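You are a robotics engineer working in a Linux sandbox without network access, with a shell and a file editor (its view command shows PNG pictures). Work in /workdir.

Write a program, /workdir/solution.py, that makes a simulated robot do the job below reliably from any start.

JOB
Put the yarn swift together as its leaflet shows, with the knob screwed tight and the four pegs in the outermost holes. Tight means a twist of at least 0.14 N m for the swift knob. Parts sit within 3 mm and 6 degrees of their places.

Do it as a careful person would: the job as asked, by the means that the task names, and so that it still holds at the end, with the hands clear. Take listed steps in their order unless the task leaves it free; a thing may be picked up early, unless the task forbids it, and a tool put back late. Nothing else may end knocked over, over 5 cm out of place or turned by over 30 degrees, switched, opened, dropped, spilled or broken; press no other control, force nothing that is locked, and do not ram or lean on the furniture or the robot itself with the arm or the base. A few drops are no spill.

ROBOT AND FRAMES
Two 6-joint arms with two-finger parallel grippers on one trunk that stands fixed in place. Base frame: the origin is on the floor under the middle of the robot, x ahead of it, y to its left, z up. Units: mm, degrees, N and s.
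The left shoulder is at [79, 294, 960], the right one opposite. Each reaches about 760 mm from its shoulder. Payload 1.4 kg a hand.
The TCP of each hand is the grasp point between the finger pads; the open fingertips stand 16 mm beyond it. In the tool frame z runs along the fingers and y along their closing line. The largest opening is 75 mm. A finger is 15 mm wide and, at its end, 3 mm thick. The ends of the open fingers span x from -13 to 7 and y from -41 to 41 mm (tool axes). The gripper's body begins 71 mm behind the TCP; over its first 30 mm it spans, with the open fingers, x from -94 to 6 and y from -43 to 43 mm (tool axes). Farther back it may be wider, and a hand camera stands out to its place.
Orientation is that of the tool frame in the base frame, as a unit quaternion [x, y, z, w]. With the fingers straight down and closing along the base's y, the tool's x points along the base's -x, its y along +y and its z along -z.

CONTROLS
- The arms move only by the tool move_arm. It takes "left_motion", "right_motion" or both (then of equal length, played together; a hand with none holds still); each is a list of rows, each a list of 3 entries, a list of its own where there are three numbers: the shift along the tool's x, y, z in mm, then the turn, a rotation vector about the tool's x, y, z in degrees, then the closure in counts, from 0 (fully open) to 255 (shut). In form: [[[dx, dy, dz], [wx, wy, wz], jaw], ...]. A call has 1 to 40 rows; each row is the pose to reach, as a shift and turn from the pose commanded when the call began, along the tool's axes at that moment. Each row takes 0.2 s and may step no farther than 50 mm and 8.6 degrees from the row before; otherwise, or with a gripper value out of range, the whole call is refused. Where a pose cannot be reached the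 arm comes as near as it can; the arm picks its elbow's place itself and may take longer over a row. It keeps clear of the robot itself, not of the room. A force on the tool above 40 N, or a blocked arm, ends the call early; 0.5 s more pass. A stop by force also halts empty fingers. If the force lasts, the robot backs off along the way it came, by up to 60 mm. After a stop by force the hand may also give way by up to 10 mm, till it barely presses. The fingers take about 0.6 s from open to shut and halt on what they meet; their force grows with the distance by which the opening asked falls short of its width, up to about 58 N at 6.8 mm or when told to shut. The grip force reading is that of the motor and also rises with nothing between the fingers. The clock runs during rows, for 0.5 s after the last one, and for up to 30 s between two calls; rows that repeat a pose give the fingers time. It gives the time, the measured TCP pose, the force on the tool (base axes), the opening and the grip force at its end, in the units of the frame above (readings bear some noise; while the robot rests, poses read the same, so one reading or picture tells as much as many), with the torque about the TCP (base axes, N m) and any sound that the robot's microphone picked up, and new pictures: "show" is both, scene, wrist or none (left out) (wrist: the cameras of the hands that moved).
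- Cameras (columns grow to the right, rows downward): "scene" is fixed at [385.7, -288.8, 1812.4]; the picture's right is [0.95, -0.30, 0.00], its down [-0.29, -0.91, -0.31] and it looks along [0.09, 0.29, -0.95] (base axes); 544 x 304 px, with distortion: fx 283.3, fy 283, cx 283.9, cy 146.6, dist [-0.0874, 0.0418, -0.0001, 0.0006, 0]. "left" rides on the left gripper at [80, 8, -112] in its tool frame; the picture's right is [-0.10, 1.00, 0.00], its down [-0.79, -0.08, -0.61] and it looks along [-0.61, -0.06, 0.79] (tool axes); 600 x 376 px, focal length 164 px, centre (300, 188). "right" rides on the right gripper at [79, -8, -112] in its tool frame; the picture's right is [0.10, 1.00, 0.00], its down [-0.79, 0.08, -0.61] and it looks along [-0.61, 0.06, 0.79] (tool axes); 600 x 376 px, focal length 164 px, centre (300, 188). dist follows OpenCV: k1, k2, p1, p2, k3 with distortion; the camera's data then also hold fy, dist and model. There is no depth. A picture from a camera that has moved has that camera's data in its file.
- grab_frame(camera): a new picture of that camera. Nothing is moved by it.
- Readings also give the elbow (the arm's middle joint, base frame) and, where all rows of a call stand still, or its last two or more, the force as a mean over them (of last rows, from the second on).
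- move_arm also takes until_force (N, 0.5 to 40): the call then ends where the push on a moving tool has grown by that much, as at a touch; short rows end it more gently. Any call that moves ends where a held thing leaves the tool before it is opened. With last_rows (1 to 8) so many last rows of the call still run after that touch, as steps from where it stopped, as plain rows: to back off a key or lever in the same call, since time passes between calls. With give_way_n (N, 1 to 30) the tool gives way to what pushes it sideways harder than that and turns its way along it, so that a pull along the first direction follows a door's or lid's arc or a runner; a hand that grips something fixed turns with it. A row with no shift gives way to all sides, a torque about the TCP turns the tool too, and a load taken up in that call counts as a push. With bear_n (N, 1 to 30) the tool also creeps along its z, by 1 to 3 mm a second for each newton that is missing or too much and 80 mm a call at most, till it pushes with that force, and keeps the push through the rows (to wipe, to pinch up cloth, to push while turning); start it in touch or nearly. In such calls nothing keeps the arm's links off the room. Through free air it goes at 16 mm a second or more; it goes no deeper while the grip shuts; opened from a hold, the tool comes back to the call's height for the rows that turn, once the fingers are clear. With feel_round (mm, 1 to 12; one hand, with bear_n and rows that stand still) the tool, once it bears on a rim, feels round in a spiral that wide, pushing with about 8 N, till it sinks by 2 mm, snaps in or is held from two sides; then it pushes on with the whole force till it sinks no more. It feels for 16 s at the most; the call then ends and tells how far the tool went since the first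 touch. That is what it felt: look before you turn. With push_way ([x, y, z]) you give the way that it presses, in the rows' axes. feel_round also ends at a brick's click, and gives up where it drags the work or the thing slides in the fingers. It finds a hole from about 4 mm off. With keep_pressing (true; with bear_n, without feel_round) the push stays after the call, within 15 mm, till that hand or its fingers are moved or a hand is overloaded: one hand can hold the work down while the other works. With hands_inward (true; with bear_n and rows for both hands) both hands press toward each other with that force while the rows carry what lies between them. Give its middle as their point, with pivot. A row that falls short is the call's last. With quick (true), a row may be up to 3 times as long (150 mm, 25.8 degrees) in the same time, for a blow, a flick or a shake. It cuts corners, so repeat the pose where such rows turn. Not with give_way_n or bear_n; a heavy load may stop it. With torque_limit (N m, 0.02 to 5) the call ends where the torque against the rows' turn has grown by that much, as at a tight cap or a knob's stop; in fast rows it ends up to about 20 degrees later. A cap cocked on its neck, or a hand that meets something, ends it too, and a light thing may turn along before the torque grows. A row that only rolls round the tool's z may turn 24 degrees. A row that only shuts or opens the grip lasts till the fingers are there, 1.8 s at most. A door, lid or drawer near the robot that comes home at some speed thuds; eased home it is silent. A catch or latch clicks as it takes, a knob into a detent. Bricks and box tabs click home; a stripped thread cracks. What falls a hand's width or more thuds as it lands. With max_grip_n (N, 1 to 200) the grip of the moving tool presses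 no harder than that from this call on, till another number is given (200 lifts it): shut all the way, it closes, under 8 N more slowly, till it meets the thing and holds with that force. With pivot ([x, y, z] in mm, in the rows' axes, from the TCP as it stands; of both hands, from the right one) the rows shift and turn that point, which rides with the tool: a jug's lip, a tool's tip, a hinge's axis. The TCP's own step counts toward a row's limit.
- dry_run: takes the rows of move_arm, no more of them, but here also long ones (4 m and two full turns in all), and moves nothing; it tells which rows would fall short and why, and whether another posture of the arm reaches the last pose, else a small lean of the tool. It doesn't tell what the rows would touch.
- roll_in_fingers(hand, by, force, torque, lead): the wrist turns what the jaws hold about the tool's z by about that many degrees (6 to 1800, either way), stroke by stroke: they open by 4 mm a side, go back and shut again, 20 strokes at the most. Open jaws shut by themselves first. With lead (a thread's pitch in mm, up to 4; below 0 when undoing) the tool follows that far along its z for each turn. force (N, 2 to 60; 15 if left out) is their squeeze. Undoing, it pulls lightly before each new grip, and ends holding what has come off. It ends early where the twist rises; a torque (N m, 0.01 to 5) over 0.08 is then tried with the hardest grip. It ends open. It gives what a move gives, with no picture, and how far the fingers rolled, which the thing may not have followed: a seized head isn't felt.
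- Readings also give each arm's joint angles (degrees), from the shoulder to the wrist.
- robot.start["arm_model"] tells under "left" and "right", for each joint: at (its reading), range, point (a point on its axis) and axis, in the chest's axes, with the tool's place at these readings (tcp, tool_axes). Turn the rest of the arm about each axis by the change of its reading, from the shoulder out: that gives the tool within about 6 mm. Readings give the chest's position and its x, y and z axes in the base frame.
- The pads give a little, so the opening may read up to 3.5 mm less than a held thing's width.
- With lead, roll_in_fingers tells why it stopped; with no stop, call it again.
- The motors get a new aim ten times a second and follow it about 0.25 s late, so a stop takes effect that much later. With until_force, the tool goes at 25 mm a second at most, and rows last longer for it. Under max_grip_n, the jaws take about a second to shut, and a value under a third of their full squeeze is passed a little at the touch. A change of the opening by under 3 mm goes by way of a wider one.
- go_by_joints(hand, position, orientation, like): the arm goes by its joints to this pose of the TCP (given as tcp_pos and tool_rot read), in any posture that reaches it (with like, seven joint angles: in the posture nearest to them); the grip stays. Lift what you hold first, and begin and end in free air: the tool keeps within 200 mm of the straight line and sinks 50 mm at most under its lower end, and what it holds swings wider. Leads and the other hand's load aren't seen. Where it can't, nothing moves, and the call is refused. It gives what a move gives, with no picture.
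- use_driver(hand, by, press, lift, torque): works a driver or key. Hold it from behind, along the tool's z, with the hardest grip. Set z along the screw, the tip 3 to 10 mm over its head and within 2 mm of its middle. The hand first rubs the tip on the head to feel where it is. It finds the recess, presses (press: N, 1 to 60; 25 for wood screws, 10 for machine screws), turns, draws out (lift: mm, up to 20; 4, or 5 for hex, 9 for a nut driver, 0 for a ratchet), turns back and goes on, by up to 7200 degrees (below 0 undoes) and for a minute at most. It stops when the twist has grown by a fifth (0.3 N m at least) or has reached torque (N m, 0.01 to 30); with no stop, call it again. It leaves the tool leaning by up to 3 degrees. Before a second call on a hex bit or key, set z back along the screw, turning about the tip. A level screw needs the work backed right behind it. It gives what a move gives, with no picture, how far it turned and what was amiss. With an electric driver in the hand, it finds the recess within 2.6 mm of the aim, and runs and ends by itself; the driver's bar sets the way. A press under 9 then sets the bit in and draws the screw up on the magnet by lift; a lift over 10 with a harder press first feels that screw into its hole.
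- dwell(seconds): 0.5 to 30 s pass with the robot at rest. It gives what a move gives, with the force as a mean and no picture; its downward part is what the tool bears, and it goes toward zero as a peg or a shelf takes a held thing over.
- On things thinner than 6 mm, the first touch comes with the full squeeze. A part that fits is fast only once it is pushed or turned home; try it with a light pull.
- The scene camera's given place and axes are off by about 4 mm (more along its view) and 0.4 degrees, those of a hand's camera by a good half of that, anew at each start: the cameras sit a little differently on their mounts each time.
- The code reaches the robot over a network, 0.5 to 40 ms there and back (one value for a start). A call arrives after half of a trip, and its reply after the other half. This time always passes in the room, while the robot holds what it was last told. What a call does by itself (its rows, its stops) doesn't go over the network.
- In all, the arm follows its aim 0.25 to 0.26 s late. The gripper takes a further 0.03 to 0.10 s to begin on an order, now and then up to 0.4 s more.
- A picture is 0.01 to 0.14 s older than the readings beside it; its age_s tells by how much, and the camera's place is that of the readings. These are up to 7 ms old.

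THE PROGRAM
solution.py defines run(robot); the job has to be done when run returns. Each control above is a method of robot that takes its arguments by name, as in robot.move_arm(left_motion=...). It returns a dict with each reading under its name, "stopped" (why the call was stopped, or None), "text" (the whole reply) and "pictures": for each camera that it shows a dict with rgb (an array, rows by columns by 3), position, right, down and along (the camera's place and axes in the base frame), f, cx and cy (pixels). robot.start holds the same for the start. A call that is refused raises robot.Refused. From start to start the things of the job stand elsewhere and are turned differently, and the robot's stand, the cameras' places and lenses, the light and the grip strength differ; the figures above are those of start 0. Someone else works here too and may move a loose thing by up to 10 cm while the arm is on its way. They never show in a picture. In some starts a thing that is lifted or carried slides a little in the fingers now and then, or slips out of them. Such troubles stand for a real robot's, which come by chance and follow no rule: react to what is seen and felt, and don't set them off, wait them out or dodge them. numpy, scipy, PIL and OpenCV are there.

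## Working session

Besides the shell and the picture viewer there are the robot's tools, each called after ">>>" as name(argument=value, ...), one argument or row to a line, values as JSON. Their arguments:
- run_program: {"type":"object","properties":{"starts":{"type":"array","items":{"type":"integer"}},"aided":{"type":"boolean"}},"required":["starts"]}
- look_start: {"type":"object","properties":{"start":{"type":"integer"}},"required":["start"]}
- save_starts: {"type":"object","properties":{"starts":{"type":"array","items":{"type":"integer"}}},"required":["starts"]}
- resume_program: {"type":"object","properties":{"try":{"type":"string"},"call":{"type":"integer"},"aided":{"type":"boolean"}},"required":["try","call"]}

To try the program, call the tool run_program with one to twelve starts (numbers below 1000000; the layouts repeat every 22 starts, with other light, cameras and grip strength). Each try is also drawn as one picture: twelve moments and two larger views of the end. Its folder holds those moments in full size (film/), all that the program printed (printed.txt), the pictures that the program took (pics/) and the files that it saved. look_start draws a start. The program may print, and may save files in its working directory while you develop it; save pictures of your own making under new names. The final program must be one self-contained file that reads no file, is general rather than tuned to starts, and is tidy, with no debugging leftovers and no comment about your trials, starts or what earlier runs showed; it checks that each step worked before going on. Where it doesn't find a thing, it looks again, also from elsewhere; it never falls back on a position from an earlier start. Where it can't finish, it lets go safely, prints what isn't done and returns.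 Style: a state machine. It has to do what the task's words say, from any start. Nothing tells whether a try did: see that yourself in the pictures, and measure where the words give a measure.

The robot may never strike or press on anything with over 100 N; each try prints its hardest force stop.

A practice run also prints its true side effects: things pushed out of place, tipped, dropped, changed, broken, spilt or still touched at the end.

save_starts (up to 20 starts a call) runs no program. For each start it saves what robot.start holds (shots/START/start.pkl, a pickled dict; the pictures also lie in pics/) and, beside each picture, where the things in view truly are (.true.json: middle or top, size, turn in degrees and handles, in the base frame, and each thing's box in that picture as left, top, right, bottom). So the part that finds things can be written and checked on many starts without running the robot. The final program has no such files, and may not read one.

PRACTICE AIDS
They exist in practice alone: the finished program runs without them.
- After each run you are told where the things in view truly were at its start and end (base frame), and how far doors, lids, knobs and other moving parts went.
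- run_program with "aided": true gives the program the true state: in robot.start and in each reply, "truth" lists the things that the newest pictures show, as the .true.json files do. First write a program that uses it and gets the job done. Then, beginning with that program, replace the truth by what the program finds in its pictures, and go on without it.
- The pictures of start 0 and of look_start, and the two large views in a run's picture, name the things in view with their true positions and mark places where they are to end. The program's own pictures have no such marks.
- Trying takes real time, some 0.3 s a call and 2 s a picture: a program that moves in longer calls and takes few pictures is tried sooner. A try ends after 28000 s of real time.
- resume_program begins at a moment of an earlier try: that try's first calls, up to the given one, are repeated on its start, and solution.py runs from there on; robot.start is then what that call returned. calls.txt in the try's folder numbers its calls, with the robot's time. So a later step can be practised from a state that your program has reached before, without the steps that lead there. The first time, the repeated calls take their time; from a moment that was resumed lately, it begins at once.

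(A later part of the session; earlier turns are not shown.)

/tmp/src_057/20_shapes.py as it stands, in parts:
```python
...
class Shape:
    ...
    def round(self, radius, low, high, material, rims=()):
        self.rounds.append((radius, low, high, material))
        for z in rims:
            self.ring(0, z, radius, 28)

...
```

>>> run_program(
  starts=[97,98,99,100,101,102,103,104,105,106,107,108],
)

```text
start 97: the program ran to its end; ended at 972 s after 581 calls; force stops 0; side effects: none; picture: runs/057_start97/film.png
truly, at the start (base frame, mm): cross foot middle [362.0, -384.0, 757.0], turned -83.0 degrees; nylon spacer middle [459.0, -328.0, 760.0], turned 30.0 degrees; wooden washer middle [350.0, -200.0, 746.0], turned 112.0 degrees; swift arm middle [587.0, -47.0, 758.0], turned -90.0 degrees; swift arm middle [648.0, -107.0, 758.0], turned -90.0 degrees; skein peg middle [472.0, 253.0, 816.0], turned -90.0 degrees; skein peg middle [472.0, 203.0, 816.0], turned -90.0 degrees; skein peg middle [472.0, 153.0, 816.0], turned -90.0 degrees; skein peg middle [472.0, 103.0, 816.0], turned -90.0 degrees; swift knob middle [535.0, -218.0, 759.0], turned -65.0 degrees; swift base middle [472.0, -77.0, 790.0], turned -45.0 degrees; blue parts board middle [522.0, -77.0, 754.0], turned -90.0 degrees
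truly, at the end (base frame, mm): cross foot middle [452.0, -61.0, 759.0], turned 46.0 degrees; nylon spacer middle [452.0, -61.0, 780.0], turned 15.0 degrees; wooden washer middle [350.0, -200.0, 746.0], turned 112.0 degrees; swift arm middle [452.0, -61.0, 800.0], turned -114.0 degrees; swift arm middle [452.0, -61.0, 809.0], turned 156.0 degrees; skein peg middle [472.0, 253.0, 816.0], turned -90.0 degrees; skein peg middle [472.0, 203.0, 816.0], turned -90.0 degrees; skein peg middle [472.0, 153.0, 816.0], turned -90.0 degrees; skein peg middle [472.0, 103.0, 816.0], turned -90.0 degrees; swift knob middle [535.0, -218.0, 759.0], turned -65.0 degrees
Not done: upper, washer, knob, tightening, peg1, peg2, peg3, peg4, inspection; the upper does not go down the bolt.

start 98: the program ran to its end; ended at 853 s after 496 calls; force stops 0; side effects: none; picture: runs/057_start98/film.png
truly, at the start (base frame, mm): cross foot middle [422.0, -347.0, 759.0], turned -90.0 degrees; nylon spacer middle [557.0, -306.0, 760.0], turned 114.0 degrees; wooden washer middle [347.0, -174.0, 746.0], turned -112.0 degrees; swift arm middle [587.0, -47.0, 758.0], turned -90.0 degrees; swift arm middle [648.0, -107.0, 758.0], turned -90.0 degrees; skein peg middle [472.0, 253.0, 816.0], turned -90.0 degrees; skein peg middle [472.0, 203.0, 816.0], turned -90.0 degrees; skein peg middle [472.0, 153.0, 816.0], turned -90.0 degrees; skein peg middle [472.0, 103.0, 816.0], turned -90.0 degrees; swift knob middle [531.0, -415.0, 759.0], turned 11.0 degrees; swift base middle [472.0, -77.0, 790.0], turned -45.0 degrees; blue parts board middle [522.0, -77.0, 754.0], turned -90.0 degrees
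truly, at the end (base frame, mm): cross foot middle [466.0, -83.0, 759.0], turned 43.0 degrees; nylon spacer middle [465.0, -83.0, 780.0], turned 129.0 degrees; wooden washer middle [466.0, -83.0, 815.0], turned -82.0 degrees; swift arm middle [465.0, -83.0, 800.0], turned -137.0 degrees; swift arm middle [465.0, -83.0, 800.0], turned 133.0 degrees; skein peg middle [601.0, -229.0, 856.0], turned -148.0 degrees; skein peg middle [318.0, -219.0, 856.0], turned 136.0 degrees; skein peg middle [612.0, 53.0, 856.0], turned 166.0 degrees; skein peg middle [329.0, 63.0, 856.0], turned -50.0 degrees; swift knob middle [465.0, -83.0, 832.0], turned 62.0 degrees

start 99: the program ran to its end; ended at 750 s after 433 calls; force stops 0; side effects: none; picture: runs/057_start99/film.png
truly, at the start (base frame, mm): cross foot middle [448.0, -322.0, 759.0], turned -55.0 degrees; nylon spacer middle [577.0, -289.0, 760.0], turned 125.0 degrees; wooden washer middle [579.0, -187.0, 755.0], turned 44.0 degrees; swift arm middle [587.0, 103.0, 758.0], turned -90.0 degrees; swift arm middle [648.0, 43.0, 758.0], turned -90.0 degrees; skein peg middle [472.0, 403.0, 816.0], turned -90.0 degrees; skein peg middle [472.0, 353.0, 816.0], turned -90.0 degrees; skein peg middle [472.0, 303.0, 816.0], turned -90.0 degrees; skein peg middle [472.0, 253.0, 816.0], turned -90.0 degrees; swift knob middle [637.0, -243.0, 759.0], turned -115.0 degrees; swift base middle [472.0, 73.0, 790.0], turned -45.0 degrees; blue parts board middle [522.0, 73.0, 754.0], turned -90.0 degrees
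truly, at the end (base frame, mm): cross foot middle [471.0, 71.0, 759.0], turned 44.0 degrees; nylon spacer middle [471.0, 71.0, 780.0], turned -177.0 degrees; wooden washer middle [471.0, 71.0, 815.0], turned 98.0 degrees; swift arm middle [471.0, 71.0, 800.0], turned -47.0 degrees; swift arm middle [471.0, 71.0, 800.0], turned 43.0 degrees; skein peg middle [608.0, -74.0, 856.0], turned -103.0 degrees; skein peg middle [618.0, 207.0, 856.0], turned -171.0 degrees; skein peg middle [324.0, -65.0, 856.0], turned -72.0 degrees; skein peg middle [333.0, 216.0, 856.0], turned -126.0 degrees; swift knob middle [471.0, 71.0, 832.0], turned -40.0 degrees

start 100: the program ran to its end; ended at 767 s after 430 calls; force stops 0; side effects: none; picture: runs/057_start100/film.png
truly, at the start (base frame, mm): cross foot middle [422.0, -347.0, 759.0], turned -90.0 degrees; nylon spacer middle [486.0, -243.0, 760.0], turned -90.0 degrees; wooden washer middle [368.0, -399.0, 753.0], turned -54.0 degrees; swift arm middle [587.0, -47.0, 758.0], turned -90.0 degrees; swift arm middle [648.0, -107.0, 758.0], turned -90.0 degrees; skein peg middle [472.0, 253.0, 816.0], turned -90.0 degrees; skein peg middle [472.0, 203.0, 816.0], turned -90.0 degrees; skein peg middle [472.0, 153.0, 816.0], turned -90.0 degrees; skein peg middle [472.0, 103.0, 816.0], turned -90.0 degrees; swift knob middle [576.0, -432.0, 759.0], turned -112.0 degrees; swift base middle [472.0, -77.0, 790.0], turned -45.0 degrees; blue parts board middle [522.0, -77.0, 754.0], turned -90.0 degrees
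truly, at the end (base frame, mm): cross foot middle [469.0, -78.0, 759.0], turned 44.0 degrees; nylon spacer middle [469.0, -78.0, 780.0], turned -61.0 degrees; wooden washer middle [469.0, -78.0, 815.0], turned 32.0 degrees; swift arm middle [469.0, -77.0, 800.0], turned -137.0 degrees; swift arm middle [469.0, -77.0, 800.0], turned 133.0 degrees; skein peg middle [606.0, -223.0, 856.0], turned -170.0 degrees; skein peg middle [323.0, -214.0, 856.0], turned 159.0 degrees; skein peg middle [615.0, 60.0, 856.0], turned -148.0 degrees; skein peg middle [332.0, 68.0, 856.0], turned 145.0 degrees; swift knob middle [469.0, -78.0, 832.0], turned -45.0 degrees
truly, parts that move: cream kit box right back ear turns from 90 (shut) to 0 (open) degrees: 0 at the start, 0 to 0 on the way, 0 at the end; cream kit box right side turns from 90 (shut) to 0 (open) degrees: 0 at the start, 0 to 0 on the way, 0 at the end; cream kit box right lid wing turns from 90 (shut) to 0 (open) degrees: 0 at the start, 0 to 0 on the way, 0 at the end; cream kit box lid flap turns from 90 (shut) to 0 (open) degrees: 0 at the start, 0 to 0 on the way, 0 at the end; cream kit box lid turns from 90 (shut) to 0 (open) degrees: 0 at the start, 0 to 0 on the way, 0 at the end; cream kit box back wall turns from 90 (shut) to 0 (open) degrees: -0 at the start, -0 to -0 on the way, -0 at the end; cream kit box right front ear turns from 90 (shut) to 0 (open) degrees: -0 at the start, -0 to -0 on the way, -0 at the end

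start 101: the program ran to its end; ended at 787 s after 447 calls; force stops 0; side effects: none; picture: runs/057_start101/film.png
truly, at the start (base frame, mm): cross foot middle [403.0, -267.0, 759.0], turned -95.0 degrees; nylon spacer middle [627.0, -279.0, 760.0], turned -108.0 degrees; wooden washer middle [477.0, -353.0, 755.0], turned -117.0 degrees; swift arm middle [587.0, 53.0, 758.0], turned -90.0 degrees; swift arm middle [648.0, -7.0, 758.0], turned -90.0 degrees; skein peg middle [472.0, 353.0, 816.0], turned -90.0 degrees; skein peg middle [472.0, 303.0, 816.0], turned -90.0 degrees; skein peg middle [472.0, 253.0, 816.0], turned -90.0 degrees; skein peg middle [472.0, 203.0, 816.0], turned -90.0 degrees; swift knob middle [591.0, -344.0, 759.0], turned -149.0 degrees; swift base middle [472.0, 23.0, 790.0], turned -45.0 degrees; blue parts board middle [522.0, 23.0, 754.0], turned -90.0 degrees
truly, at the end (base frame, mm): cross foot middle [467.0, 19.0, 759.0], turned -137.0 degrees; nylon spacer middle [467.0, 19.0, 780.0], turned -77.0 degrees; wooden washer middle [467.0, 18.0, 815.0], turned -139.0 degrees; swift arm middle [467.0, 19.0, 800.0], turned -138.0 degrees; swift arm middle [467.0, 19.0, 800.0], turned -49.0 degrees; skein peg middle [599.0, -131.0, 856.0], turned -126.0 degrees; skein peg middle [319.0, -115.0, 856.0], turned 120.0 degrees; skein peg middle [335.0, 168.0, 856.0], turned -130.0 degrees; skein peg middle [615.0, 153.0, 856.0], turned 167.0 degrees; swift knob middle [467.0, 19.0, 832.0], turned -86.0 degrees

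start 102: the program ran to its end; ended at 909 s after 536 calls; force stops 0; side effects: none; picture: runs/057_start102/film.png
truly, at the start (base frame, mm): cross foot middle [532.0, -306.0, 759.0], turned 13.0 degrees; nylon spacer middle [521.0, -225.0, 760.0], turned -130.0 degrees; wooden washer middle [548.0, -417.0, 755.0], turned -84.0 degrees; swift arm middle [637.0, 3.0, 758.0], turned -90.0 degrees; swift arm middle [698.0, -57.0, 758.0], turned -90.0 degrees; skein peg middle [522.0, 303.0, 816.0], turned -90.0 degrees; skein peg middle [522.0, 253.0, 816.0], turned -90.0 degrees; skein peg middle [522.0, 203.0, 816.0], turned -90.0 degrees; skein peg middle [522.0, 153.0, 816.0], turned -90.0 degrees; swift knob middle [405.0, -198.0, 750.0], turned 160.0 degrees
truly, at the end (base frame, mm): cross foot middle [517.0, -30.0, 759.0], turned 44.0 degrees; nylon spacer middle [516.0, -30.0, 780.0], turned -88.0 degrees; wooden washer middle [517.0, -29.0, 815.0], turned 15.0 degrees; swift arm middle [516.0, -30.0, 800.0], turned -45.0 degrees; swift arm middle [516.0, -29.0, 800.0], turned -135.0 degrees; skein peg middle [658.0, 111.0, 856.0], turned -34.0 degrees; skein peg middle [656.0, -172.0, 856.0], turned -146.0 degrees; skein peg middle [376.0, 113.0, 856.0], turned 34.0 degrees; skein peg middle [373.0, -170.0, 856.0], turned -102.0 degrees; swift knob middle [517.0, -29.0, 832.0], turned -126.0 degrees

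start 103: the program ran to its end; ended at 396 s after 236 calls; force stops 0; side effects: none; picture: runs/057_start103/film.png
truly, at the start (base frame, mm): cross foot middle [483.0, -397.0, 759.0], turned 95.0 degrees; nylon spacer middle [522.0, -179.0, 760.0], turned 97.0 degrees; wooden washer middle [423.0, -149.0, 755.0], turned -72.0 degrees; swift arm middle [637.0, 3.0, 758.0], turned -90.0 degrees; swift arm middle [698.0, -57.0, 758.0], turned -90.0 degrees; skein peg middle [522.0, 303.0, 816.0], turned -90.0 degrees; skein peg middle [522.0, 253.0, 816.0], turned -90.0 degrees; skein peg middle [522.0, 203.0, 816.0], turned -90.0 degrees; skein peg middle [522.0, 153.0, 816.0], turned -90.0 degrees; swift knob middle [638.0, -415.0, 759.0], turned 23.0 degrees; swift base middle [522.0, -27.0, 790.0], turned -45.0 degrees; blue parts board middle [572.0, -27.0, 754.0], turned -90.0 degrees
truly, at the end (base frame, mm): cross foot middle [522.0, -27.0, 759.0], turned -135.0 degrees; nylon spacer middle [522.0, -27.0, 780.0], turned 111.0 degrees; wooden washer middle [423.0, -149.0, 755.0], turned -72.0 degrees; swift arm middle [522.0, -28.0, 800.0], turned -105.0 degrees; swift arm middle [692.0, -55.0, 758.0], turned -73.0 degrees; skein peg middle [522.0, 303.0, 816.0], turned -90.0 degrees; skein peg middle [522.0, 253.0, 816.0], turned -90.0 degrees; skein peg middle [522.0, 203.0, 816.0], turned -90.0 degrees; skein peg middle [521.0, 154.0, 816.0], turned -82.0 degrees; swift knob middle [638.0, -415.0, 759.0], turned 23.0 degrees
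Not done: upper, washer, knob, tightening, peg1, peg2, peg3, peg4, inspection; no hand can take the upper to its place.

start 104: the program ran to its end; ended at 732 s after 423 calls; force stops 0; side effects: none; picture: runs/057_start104/film.png
truly, at the start (base frame, mm): cross foot middle [422.0, -247.0, 759.0], turned -90.0 degrees; nylon spacer middle [585.0, -221.0, 760.0], turned -85.0 degrees; wooden washer middle [525.0, -123.0, 755.0], turned -11.0 degrees; swift arm middle [587.0, 53.0, 758.0], turned -90.0 degrees; swift arm middle [648.0, -7.0, 758.0], turned -90.0 degrees; skein peg middle [472.0, 353.0, 816.0], turned -90.0 degrees; skein peg middle [472.0, 303.0, 816.0], turned -90.0 degrees; skein peg middle [472.0, 253.0, 816.0], turned -90.0 degrees; skein peg middle [472.0, 203.0, 816.0], turned -90.0 degrees; swift knob middle [623.0, -311.0, 759.0], turned -87.0 degrees; swift base middle [472.0, 23.0, 790.0], turned -45.0 degrees; blue parts board middle [522.0, 23.0, 754.0], turned -90.0 degrees
truly, at the end (base frame, mm): cross foot middle [468.0, 23.0, 759.0], turned -136.0 degrees; nylon spacer middle [468.0, 22.0, 780.0], turned -64.0 degrees; wooden washer middle [468.0, 22.0, 815.0], turned -13.0 degrees; swift arm middle [467.0, 22.0, 800.0], turned -136.0 degrees; swift arm middle [467.0, 22.0, 800.0], turned 133.0 degrees; skein peg middle [603.0, -125.0, 856.0], turned 167.0 degrees; skein peg middle [323.0, -116.0, 856.0], turned 124.0 degrees; skein peg middle [332.0, 169.0, 856.0], turned -129.0 degrees; skein peg middle [612.0, 160.0, 856.0], turned -170.0 degrees; swift knob middle [468.0, 23.0, 832.0], turned -24.0 degrees

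start 105: the program ran to its end; ended at 877 s after 509 calls; force stops 0; side effects: none; picture: runs/057_start105/film.png
truly, at the start (base frame, mm): cross foot middle [476.0, -322.0, 759.0], turned -111.0 degrees; nylon spacer middle [355.0, -234.0, 755.0], turned 34.0 degrees; wooden washer middle [715.0, -241.0, 746.0], turned -66.0 degrees; swift arm middle [587.0, -47.0, 758.0], turned -90.0 degrees; swift arm middle [648.0, -107.0, 758.0], turned -90.0 degrees; skein peg middle [472.0, 253.0, 816.0], turned -90.0 degrees; skein peg middle [472.0, 203.0, 816.0], turned -90.0 degrees; skein peg middle [472.0, 153.0, 816.0], turned -90.0 degrees; skein peg middle [472.0, 103.0, 816.0], turned -90.0 degrees; swift knob middle [577.0, -431.0, 759.0], turned 43.0 degrees; swift base middle [472.0, -77.0, 790.0], turned -45.0 degrees; blue parts board middle [522.0, -77.0, 754.0], turned -90.0 degrees
truly, at the end (base frame, mm): cross foot middle [442.0, -89.0, 759.0], turned -135.0 degrees; nylon spacer middle [442.0, -88.0, 780.0], turned 88.0 degrees; wooden washer middle [442.0, -89.0, 815.0], turned -93.0 degrees; swift arm middle [442.0, -89.0, 800.0], turned -136.0 degrees; swift arm middle [442.0, -89.0, 800.0], turned 134.0 degrees; skein peg middle [582.0, -232.0, 856.0], turned -170.0 degrees; skein peg middle [297.0, -227.0, 856.0], turned -108.0 degrees; skein peg middle [302.0, 54.0, 856.0], turned -168.0 degrees; skein peg middle [587.0, 49.0, 856.0], turned 166.0 degrees; swift knob middle [442.0, -89.0, 832.0], turned 118.0 degrees

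start 106: the program ran to its end; ended at 770 s after 434 calls; force stops 0; side effects: none; picture: runs/057_start106/film.png
truly, at the start (base frame, mm): cross foot middle [448.0, -185.0, 759.0], turned 152.0 degrees; nylon spacer middle [474.0, -60.0, 760.0], turned 98.0 degrees; wooden washer middle [478.0, -332.0, 753.0], turned 27.0 degrees; swift arm middle [587.0, 103.0, 758.0], turned -90.0 degrees; swift arm middle [648.0, 43.0, 758.0], turned -90.0 degrees; skein peg middle [472.0, 403.0, 816.0], turned -90.0 degrees; skein peg middle [472.0, 353.0, 816.0], turned -90.0 degrees; skein peg middle [472.0, 303.0, 816.0], turned -90.0 degrees; skein peg middle [472.0, 253.0, 816.0], turned -90.0 degrees; swift knob middle [600.0, -174.0, 759.0], turned 82.0 degrees; swift base middle [472.0, 73.0, 790.0], turned -45.0 degrees; blue parts board middle [522.0, 73.0, 754.0], turned -90.0 degrees
truly, at the end (base frame, mm): cross foot middle [469.0, 73.0, 759.0], turned -136.0 degrees; nylon spacer middle [469.0, 73.0, 780.0], turned 124.0 degrees; wooden washer middle [469.0, 73.0, 815.0], turned -173.0 degrees; swift arm middle [469.0, 74.0, 800.0], turned -46.0 degrees; swift arm middle [469.0, 73.0, 800.0], turned 43.0 degrees; skein peg middle [615.0, 210.0, 856.0], turned -147.0 degrees; skein peg middle [607.0, -71.0, 856.0], turned -95.0 degrees; skein peg middle [323.0, -63.0, 856.0], turned -13.0 degrees; skein peg middle [331.0, 218.0, 856.0], turned -125.0 degrees; swift knob middle [469.0, 73.0, 832.0], turned 140.0 degrees

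start 107: the program ran to its end; ended at 804 s after 471 calls; force stops 0; side effects: none; picture: runs/057_start107/film.png
truly, at the start (base frame, mm): cross foot middle [510.0, -511.0, 755.0], turned 161.0 degrees; nylon spacer middle [487.0, -413.0, 760.0], turned 62.0 degrees; wooden washer middle [598.0, -384.0, 755.0], turned 112.0 degrees; swift arm middle [587.0, -47.0, 758.0], turned -90.0 degrees; swift arm middle [648.0, -107.0, 758.0], turned -90.0 degrees; skein peg middle [472.0, 253.0, 816.0], turned -90.0 degrees; skein peg middle [472.0, 203.0, 816.0], turned -90.0 degrees; skein peg middle [472.0, 153.0, 816.0], turned -90.0 degrees; skein peg middle [472.0, 103.0, 816.0], turned -90.0 degrees; swift knob middle [416.0, -310.0, 759.0], turned 94.0 degrees; swift base middle [472.0, -77.0, 790.0], turned -45.0 degrees; blue parts board middle [522.0, -77.0, 754.0], turned -90.0 degrees
truly, at the end (base frame, mm): cross foot middle [468.0, -77.0, 759.0], turned -136.0 degrees; nylon spacer middle [468.0, -77.0, 780.0], turned 88.0 degrees; wooden washer middle [469.0, -77.0, 815.0], turned 142.0 degrees; swift arm middle [468.0, -77.0, 800.0], turned -136.0 degrees; swift arm middle [468.0, -77.0, 800.0], turned 133.0 degrees; skein peg middle [604.0, -224.0, 856.0], turned -171.0 degrees; skein peg middle [324.0, -216.0, 856.0], turned -147.0 degrees; skein peg middle [613.0, 61.0, 856.0], turned -147.0 degrees; skein peg middle [332.0, 69.0, 856.0], turned 122.0 degrees; swift knob middle [468.0, -77.0, 832.0], turned 55.0 degrees

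start 108: the program ran to its end; ended at 868 s after 509 calls; force stops 0; side effects: none; picture: runs/057_start108/film.png
truly, at the start (base frame, mm): cross foot middle [416.0, -418.0, 758.0], turned 103.0 degrees; nylon spacer middle [543.0, -437.0, 757.0], turned 169.0 degrees; wooden washer middle [627.0, -352.0, 755.0], turned -159.0 degrees; swift arm middle [587.0, 3.0, 758.0], turned -90.0 degrees; swift arm middle [648.0, -57.0, 758.0], turned -90.0 degrees; skein peg middle [472.0, 303.0, 816.0], turned -90.0 degrees; skein peg middle [472.0, 253.0, 816.0], turned -90.0 degrees; skein peg middle [472.0, 203.0, 816.0], turned -90.0 degrees; skein peg middle [472.0, 153.0, 816.0], turned -90.0 degrees; swift knob middle [374.0, -207.0, 759.0], turned 41.0 degrees; swift base middle [472.0, -27.0, 790.0], turned -45.0 degrees; blue parts board middle [522.0, -27.0, 754.0], turned -90.0 degrees
truly, at the end (base frame, mm): cross foot middle [458.0, -26.0, 759.0], turned -136.0 degrees; nylon spacer middle [459.0, -26.0, 780.0], turned -134.0 degrees; wooden washer middle [458.0, -25.0, 815.0], turned -154.0 degrees; swift arm middle [458.0, -26.0, 800.0], turned -136.0 degrees; swift arm middle [458.0, -26.0, 800.0], turned 133.0 degrees; skein peg middle [595.0, -172.0, 856.0], turned 167.0 degrees; skein peg middle [314.0, -165.0, 856.0], turned 145.0 degrees; skein peg middle [322.0, 120.0, 856.0], turned 99.0 degrees; skein peg middle [602.0, 113.0, 856.0], turned -146.0 degrees; swift knob middle [458.0, -26.0, 832.0], turned 114.0 degrees
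```

View /workdir/runs/057_start103/film.png

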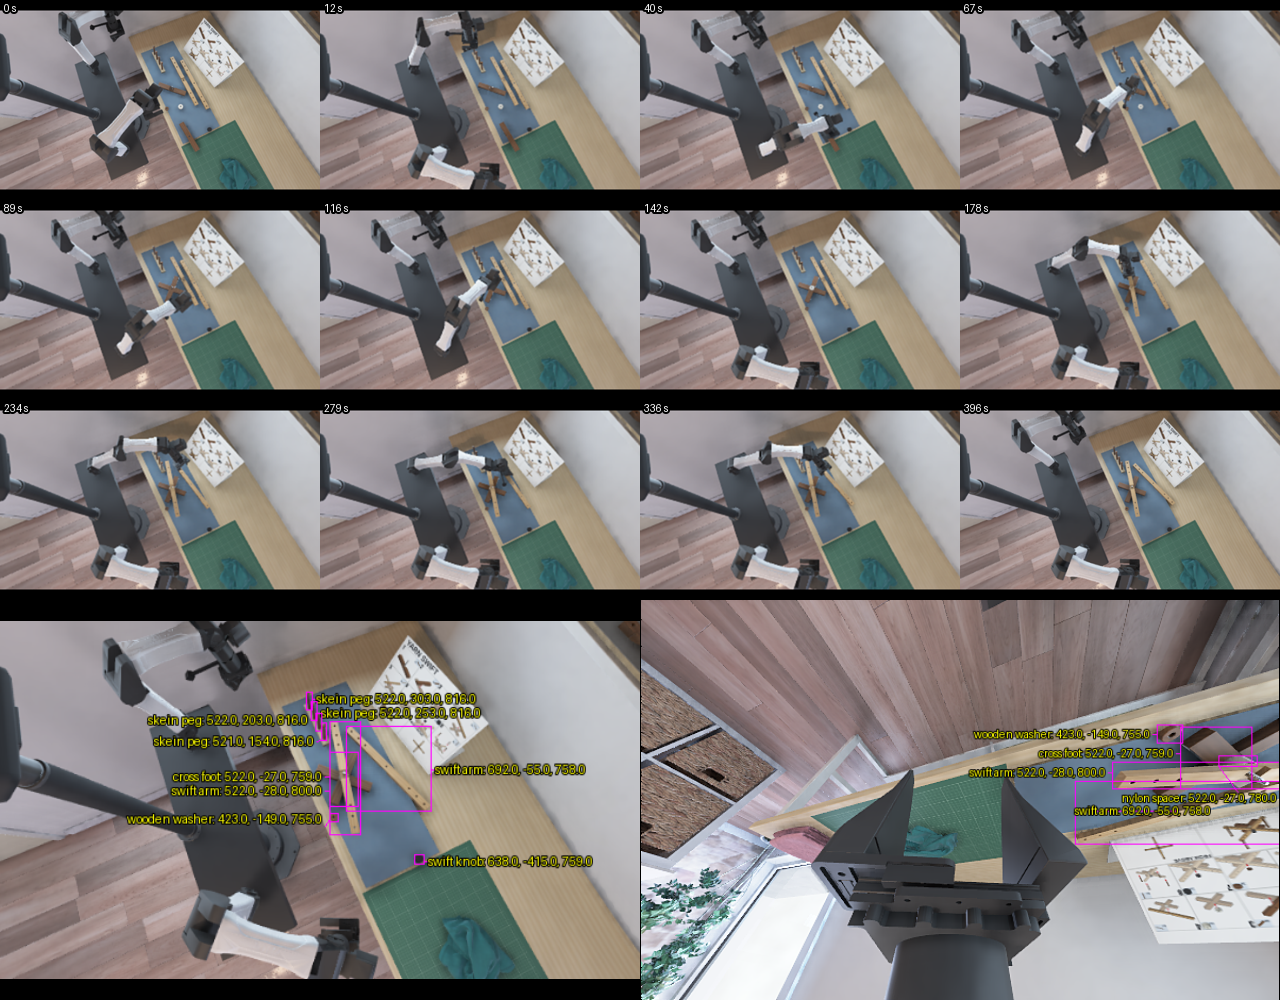

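```bash
cd /workdir; ls runs/057_start97; grep -n -i "stop\|left the tool\|thud" runs/057_start97/calls.txt runs/057_start103/calls.txt | cut -c1-260 | head -20; sed -n 100,104p runs/057_start103/calls.txt | cut -c1-300; ls runs/057_start103/pics | grep png | tr '\n' ' '
```

```text
calls.txt
film
film.png
pics
printed.txt
solution.py
100 166.4 s move_arm
101 166.4 s grab_frame
102 167.6 s move_arm
103 167.6 s grab_frame
104 169.4 s move_arm
000_left.png 000_right.png 000_scene.png 001_scene.png 005_scene.png 008_left.png 010_left.png 014_right.png 017_right.png 020_right.png 022_right.png 024_right.png 027_right.png 032_right.png 034_right.png 039_right.png 048_right.png 049_right.png 052_right.png 057_right.png 059_right.png 063_right.png 065_right.png 067_right.png 070_right.png 074_right.png 076_right.png 078_right.png 080_right.png 083_right.png 087_right.png 098_right.png 101_right.png 107_left.png 109_left.png 111_left.png 113_left.png 115_left.png 119_left.png 121_left.png 123_left.png 126_left.png 129_left.png 136_left.png 138_left.png 143_left.png 145_left.png 147_left.png 149_left.png 153_left.png 159_left.png 162_left.png 164_left.png 166_left.png 168_left.png 170_left.png 172_left.png 176_left.png 178_left.png 180_left.png 182_left.png 189_right.png 191_right.png 194_right.png 196_right.png 197_scene.png 200_left.png 203_left.png 205_left.png 207_left.png 210_left.png 212_left.png 216_left.png 218_left.png 220_left.png 222_left.png 224_left.png 228_left.png 229_left.png 238_right.png 240_right.png 242_right.png 244_right.png 245_scene.png 248_left.png 250_left.png 253_left.png 255_left.png 257_left.png 259_left.png 261_left.png 263_left.png 265_left.png 268_left.png 
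```

```bash
cd /workdir && cat > /tmp/sheet.py <<'EOF'
import sys,glob,cv2,numpy as np,os
run,a,b,step,cols=sys.argv[1],*map(int,sys.argv[2:6])
fs=[f for f in sorted(glob.glob(f'/workdir/runs/{run}/pics/*.png')) if a<=int(os.path.basename(f)[:3])<=b and 'scene' not in f][::step]
ims=[]
for f in fs:
    im=cv2.imread(f)[::-1,::-1][20:330,120:480].copy(); cv2.putText(im,os.path.basename(f)[:5],(3,20),0,.7,(0,0,255),2); ims.append(im)
ims+=[ims[0]*0]*(-len(ims)%cols)
cv2.imwrite('/workdir/v/s.png',np.vstack([np.hstack(ims[i:i+cols]) for i in range(0,len(ims),cols)]))
EOF
ls runs/057_start97/pics | grep png | head -90 | tr '\n' ' '; grep -v "move_arm\|grab_frame" runs/057_start97/calls.txt | head; python /tmp/sheet.py 057_start97 70 200 2 5
```

```text
000_left.png 000_right.png 000_scene.png 001_scene.png 005_scene.png 008_left.png 010_left.png 014_right.png 017_right.png 020_right.png 022_right.png 024_right.png 027_right.png 032_right.png 034_right.png 036_right.png 039_right.png 042_right.png 051_right.png 052_right.png 054_right.png 059_right.png 061_right.png 065_right.png 068_right.png 070_right.png 072_right.png 076_right.png 079_right.png 081_right.png 084_right.png 094_right.png 096_right.png 101_right.png 103_right.png 105_right.png 107_right.png 111_right.png 119_right.png 122_right.png 124_right.png 126_right.png 127_scene.png 131_left.png 134_left.png 136_left.png 138_left.png 140_left.png 142_left.png 145_left.png 149_left.png 151_left.png 153_left.png 155_left.png 157_left.png 167_right.png 169_right.png 171_right.png 173_right.png 174_scene.png 177_left.png 180_left.png 182_left.png 184_left.png 187_left.png 189_left.png 191_left.png 195_left.png 198_left.png 201_left.png 204_left.png 209_right.png 211_right.png 213_right.png 215_right.png 217_right.png 219_right.png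 221_right.png 224_right.png 226_right.png 229_right.png 231_right.png 234_right.png 236_right.png 239_right.png 242_right.png 244_right.png 247_right.png 250_right.png 252_right.png 96 147.9 s go_by_joints
136 216.5 s go_by_joints
```

View /workdir/v/s.png

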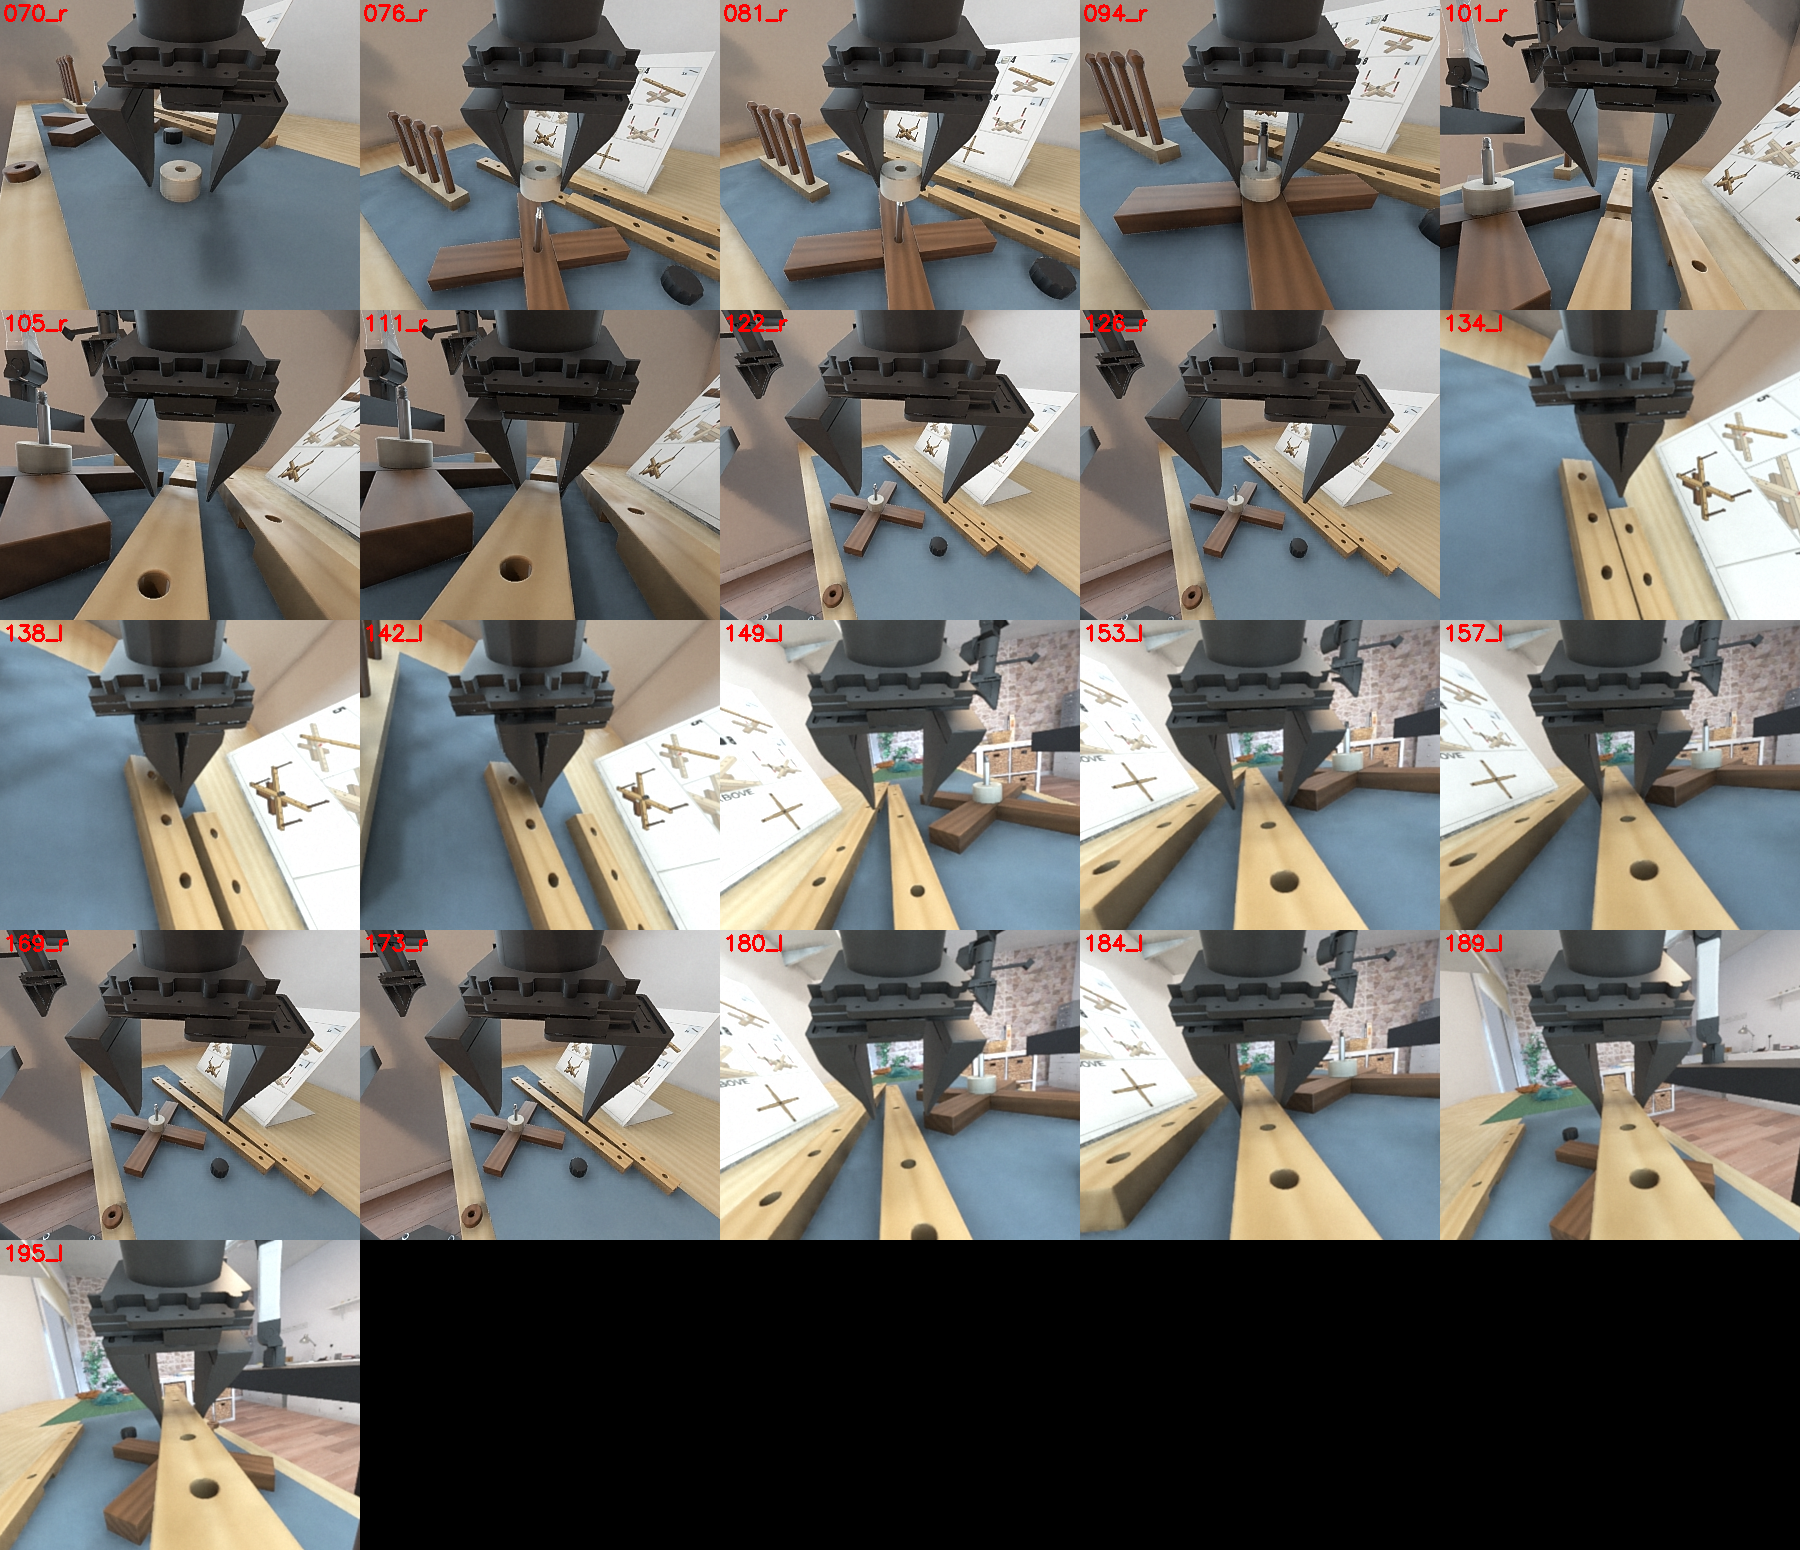

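```bash
cd /workdir && python /tmp/sheet.py 057_start103 105 270 2 6; python - <<'EOF'
import json,glob
for f in sorted(glob.glob('/workdir/runs/057_start103/pics/*_left.json')):
    n=int(f.split('/')[-1][:3])
    if n>100:
        j=json.load(open(f)); print(n,[round(v) for v in j['position']],[round(v,2) for v in j['along']],end=' | ')
EOF
```

```text
107 [629, 202, 845] [0.0, -0.98, -0.19] | 109 [629, 202, 825] [0.01, -0.98, -0.19] | 111 [630, 203, 809] [0.01, -0.98, -0.19] | 113 [631, 204, 807] [0.01, -0.98, -0.19] | 115 [630, 204, 809] [0.01, -0.98, -0.18] | 119 [562, 171, 909] [-0.23, -0.95, -0.19] | 121 [570, 167, 901] [-0.26, -0.95, -0.19] | 123 [568, 169, 893] [-0.25, -0.95, -0.19] | 126 [568, 170, 890] [-0.25, -0.95, -0.18] | 129 [569, 170, 879] [-0.25, -0.95, -0.18] | 136 [568, 168, 846] [-0.26, -0.95, -0.16] | 138 [570, 168, 846] [-0.26, -0.95, -0.16] | 143 [625, 19, 878] [0.77, 0.41, -0.5] | 145 [626, 18, 861] [0.77, 0.41, -0.49] | 147 [625, 17, 839] [0.77, 0.4, -0.49] | 149 [625, 17, 838] [0.77, 0.4, -0.49] | 153 [603, 16, 837] [0.78, 0.41, -0.48] | 159 [613, -7, 879] [0.75, 0.44, -0.49] | 162 [615, -8, 862] [0.75, 0.44, -0.49] | 164 [614, -8, 840] [0.75, 0.44, -0.49] | 166 [614, -6, 837] [0.75, 0.44, -0.49] | 168 [594, -8, 837] [0.76, 0.44, -0.48] | 170 [575, -10, 837] [0.76, 0.44, -0.47] | 172 [578, -9, 856] [0.75, 0.44, -0.5] | 176 [629, 156, 843] [0.17, -0.97, -0.19] | 178 [627, 157, 824] [0.18, -0.96, -0.19] | 180 [630, 158, 816] [0.19, -0.97, -0.18] | 182 [629, 160, 809] [0.18, -0.96, -0.19] | 200 [613, -52, 879] [0.72, 0.49, -0.49] | 203 [611, -54, 856] [0.72, 0.48, -0.5] | 205 [612, -53, 840] [0.72, 0.48, -0.5] | 207 [613, -52, 839] [0.72, 0.48, -0.49] | 210 [593, -56, 837] [0.73, 0.49, -0.48] | 212 [598, -54, 861] [0.72, 0.49, -0.5] | 216 [633, 158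, 852] [0.18, -0.97, -0.18] | 218 [632, 156, 821] [0.18, -0.96, -0.19] | 220 [632, 155, 810] [0.18, -0.96, -0.19] | 222 [632, 155, 808] [0.19, -0.96, -0.19] | 224 [630, 155, 810] [0.19, -0.96, -0.19] | 228 [311, 12, 912] [0.95, -0.22, -0.21] | 229 [311, 12, 912] [0.95, -0.22, -0.21] | 248 [608, -11, 890] [0.74, 0.39, -0.55] | 250 [606, -11, 865] [0.74, 0.39, -0.55] | 253 [606, -11, 846] [0.74, 0.39, -0.55] | 255 [588, -17, 843] [0.75, 0.39, -0.53] | 257 [592, -13, 872] [0.74, 0.39, -0.55] | 259 [597, 1, 888] [0.66, 0.45, -0.6] | 261 [598, 1, 875] [0.66, 0.45, -0.6] | 263 [598, 0, 858] [0.67, 0.45, -0.59] | 265 [598, -1, 858] [0.67, 0.45, -0.59] | 268 [601, 0, 873] [0.66, 0.45, -0.6] | 
```

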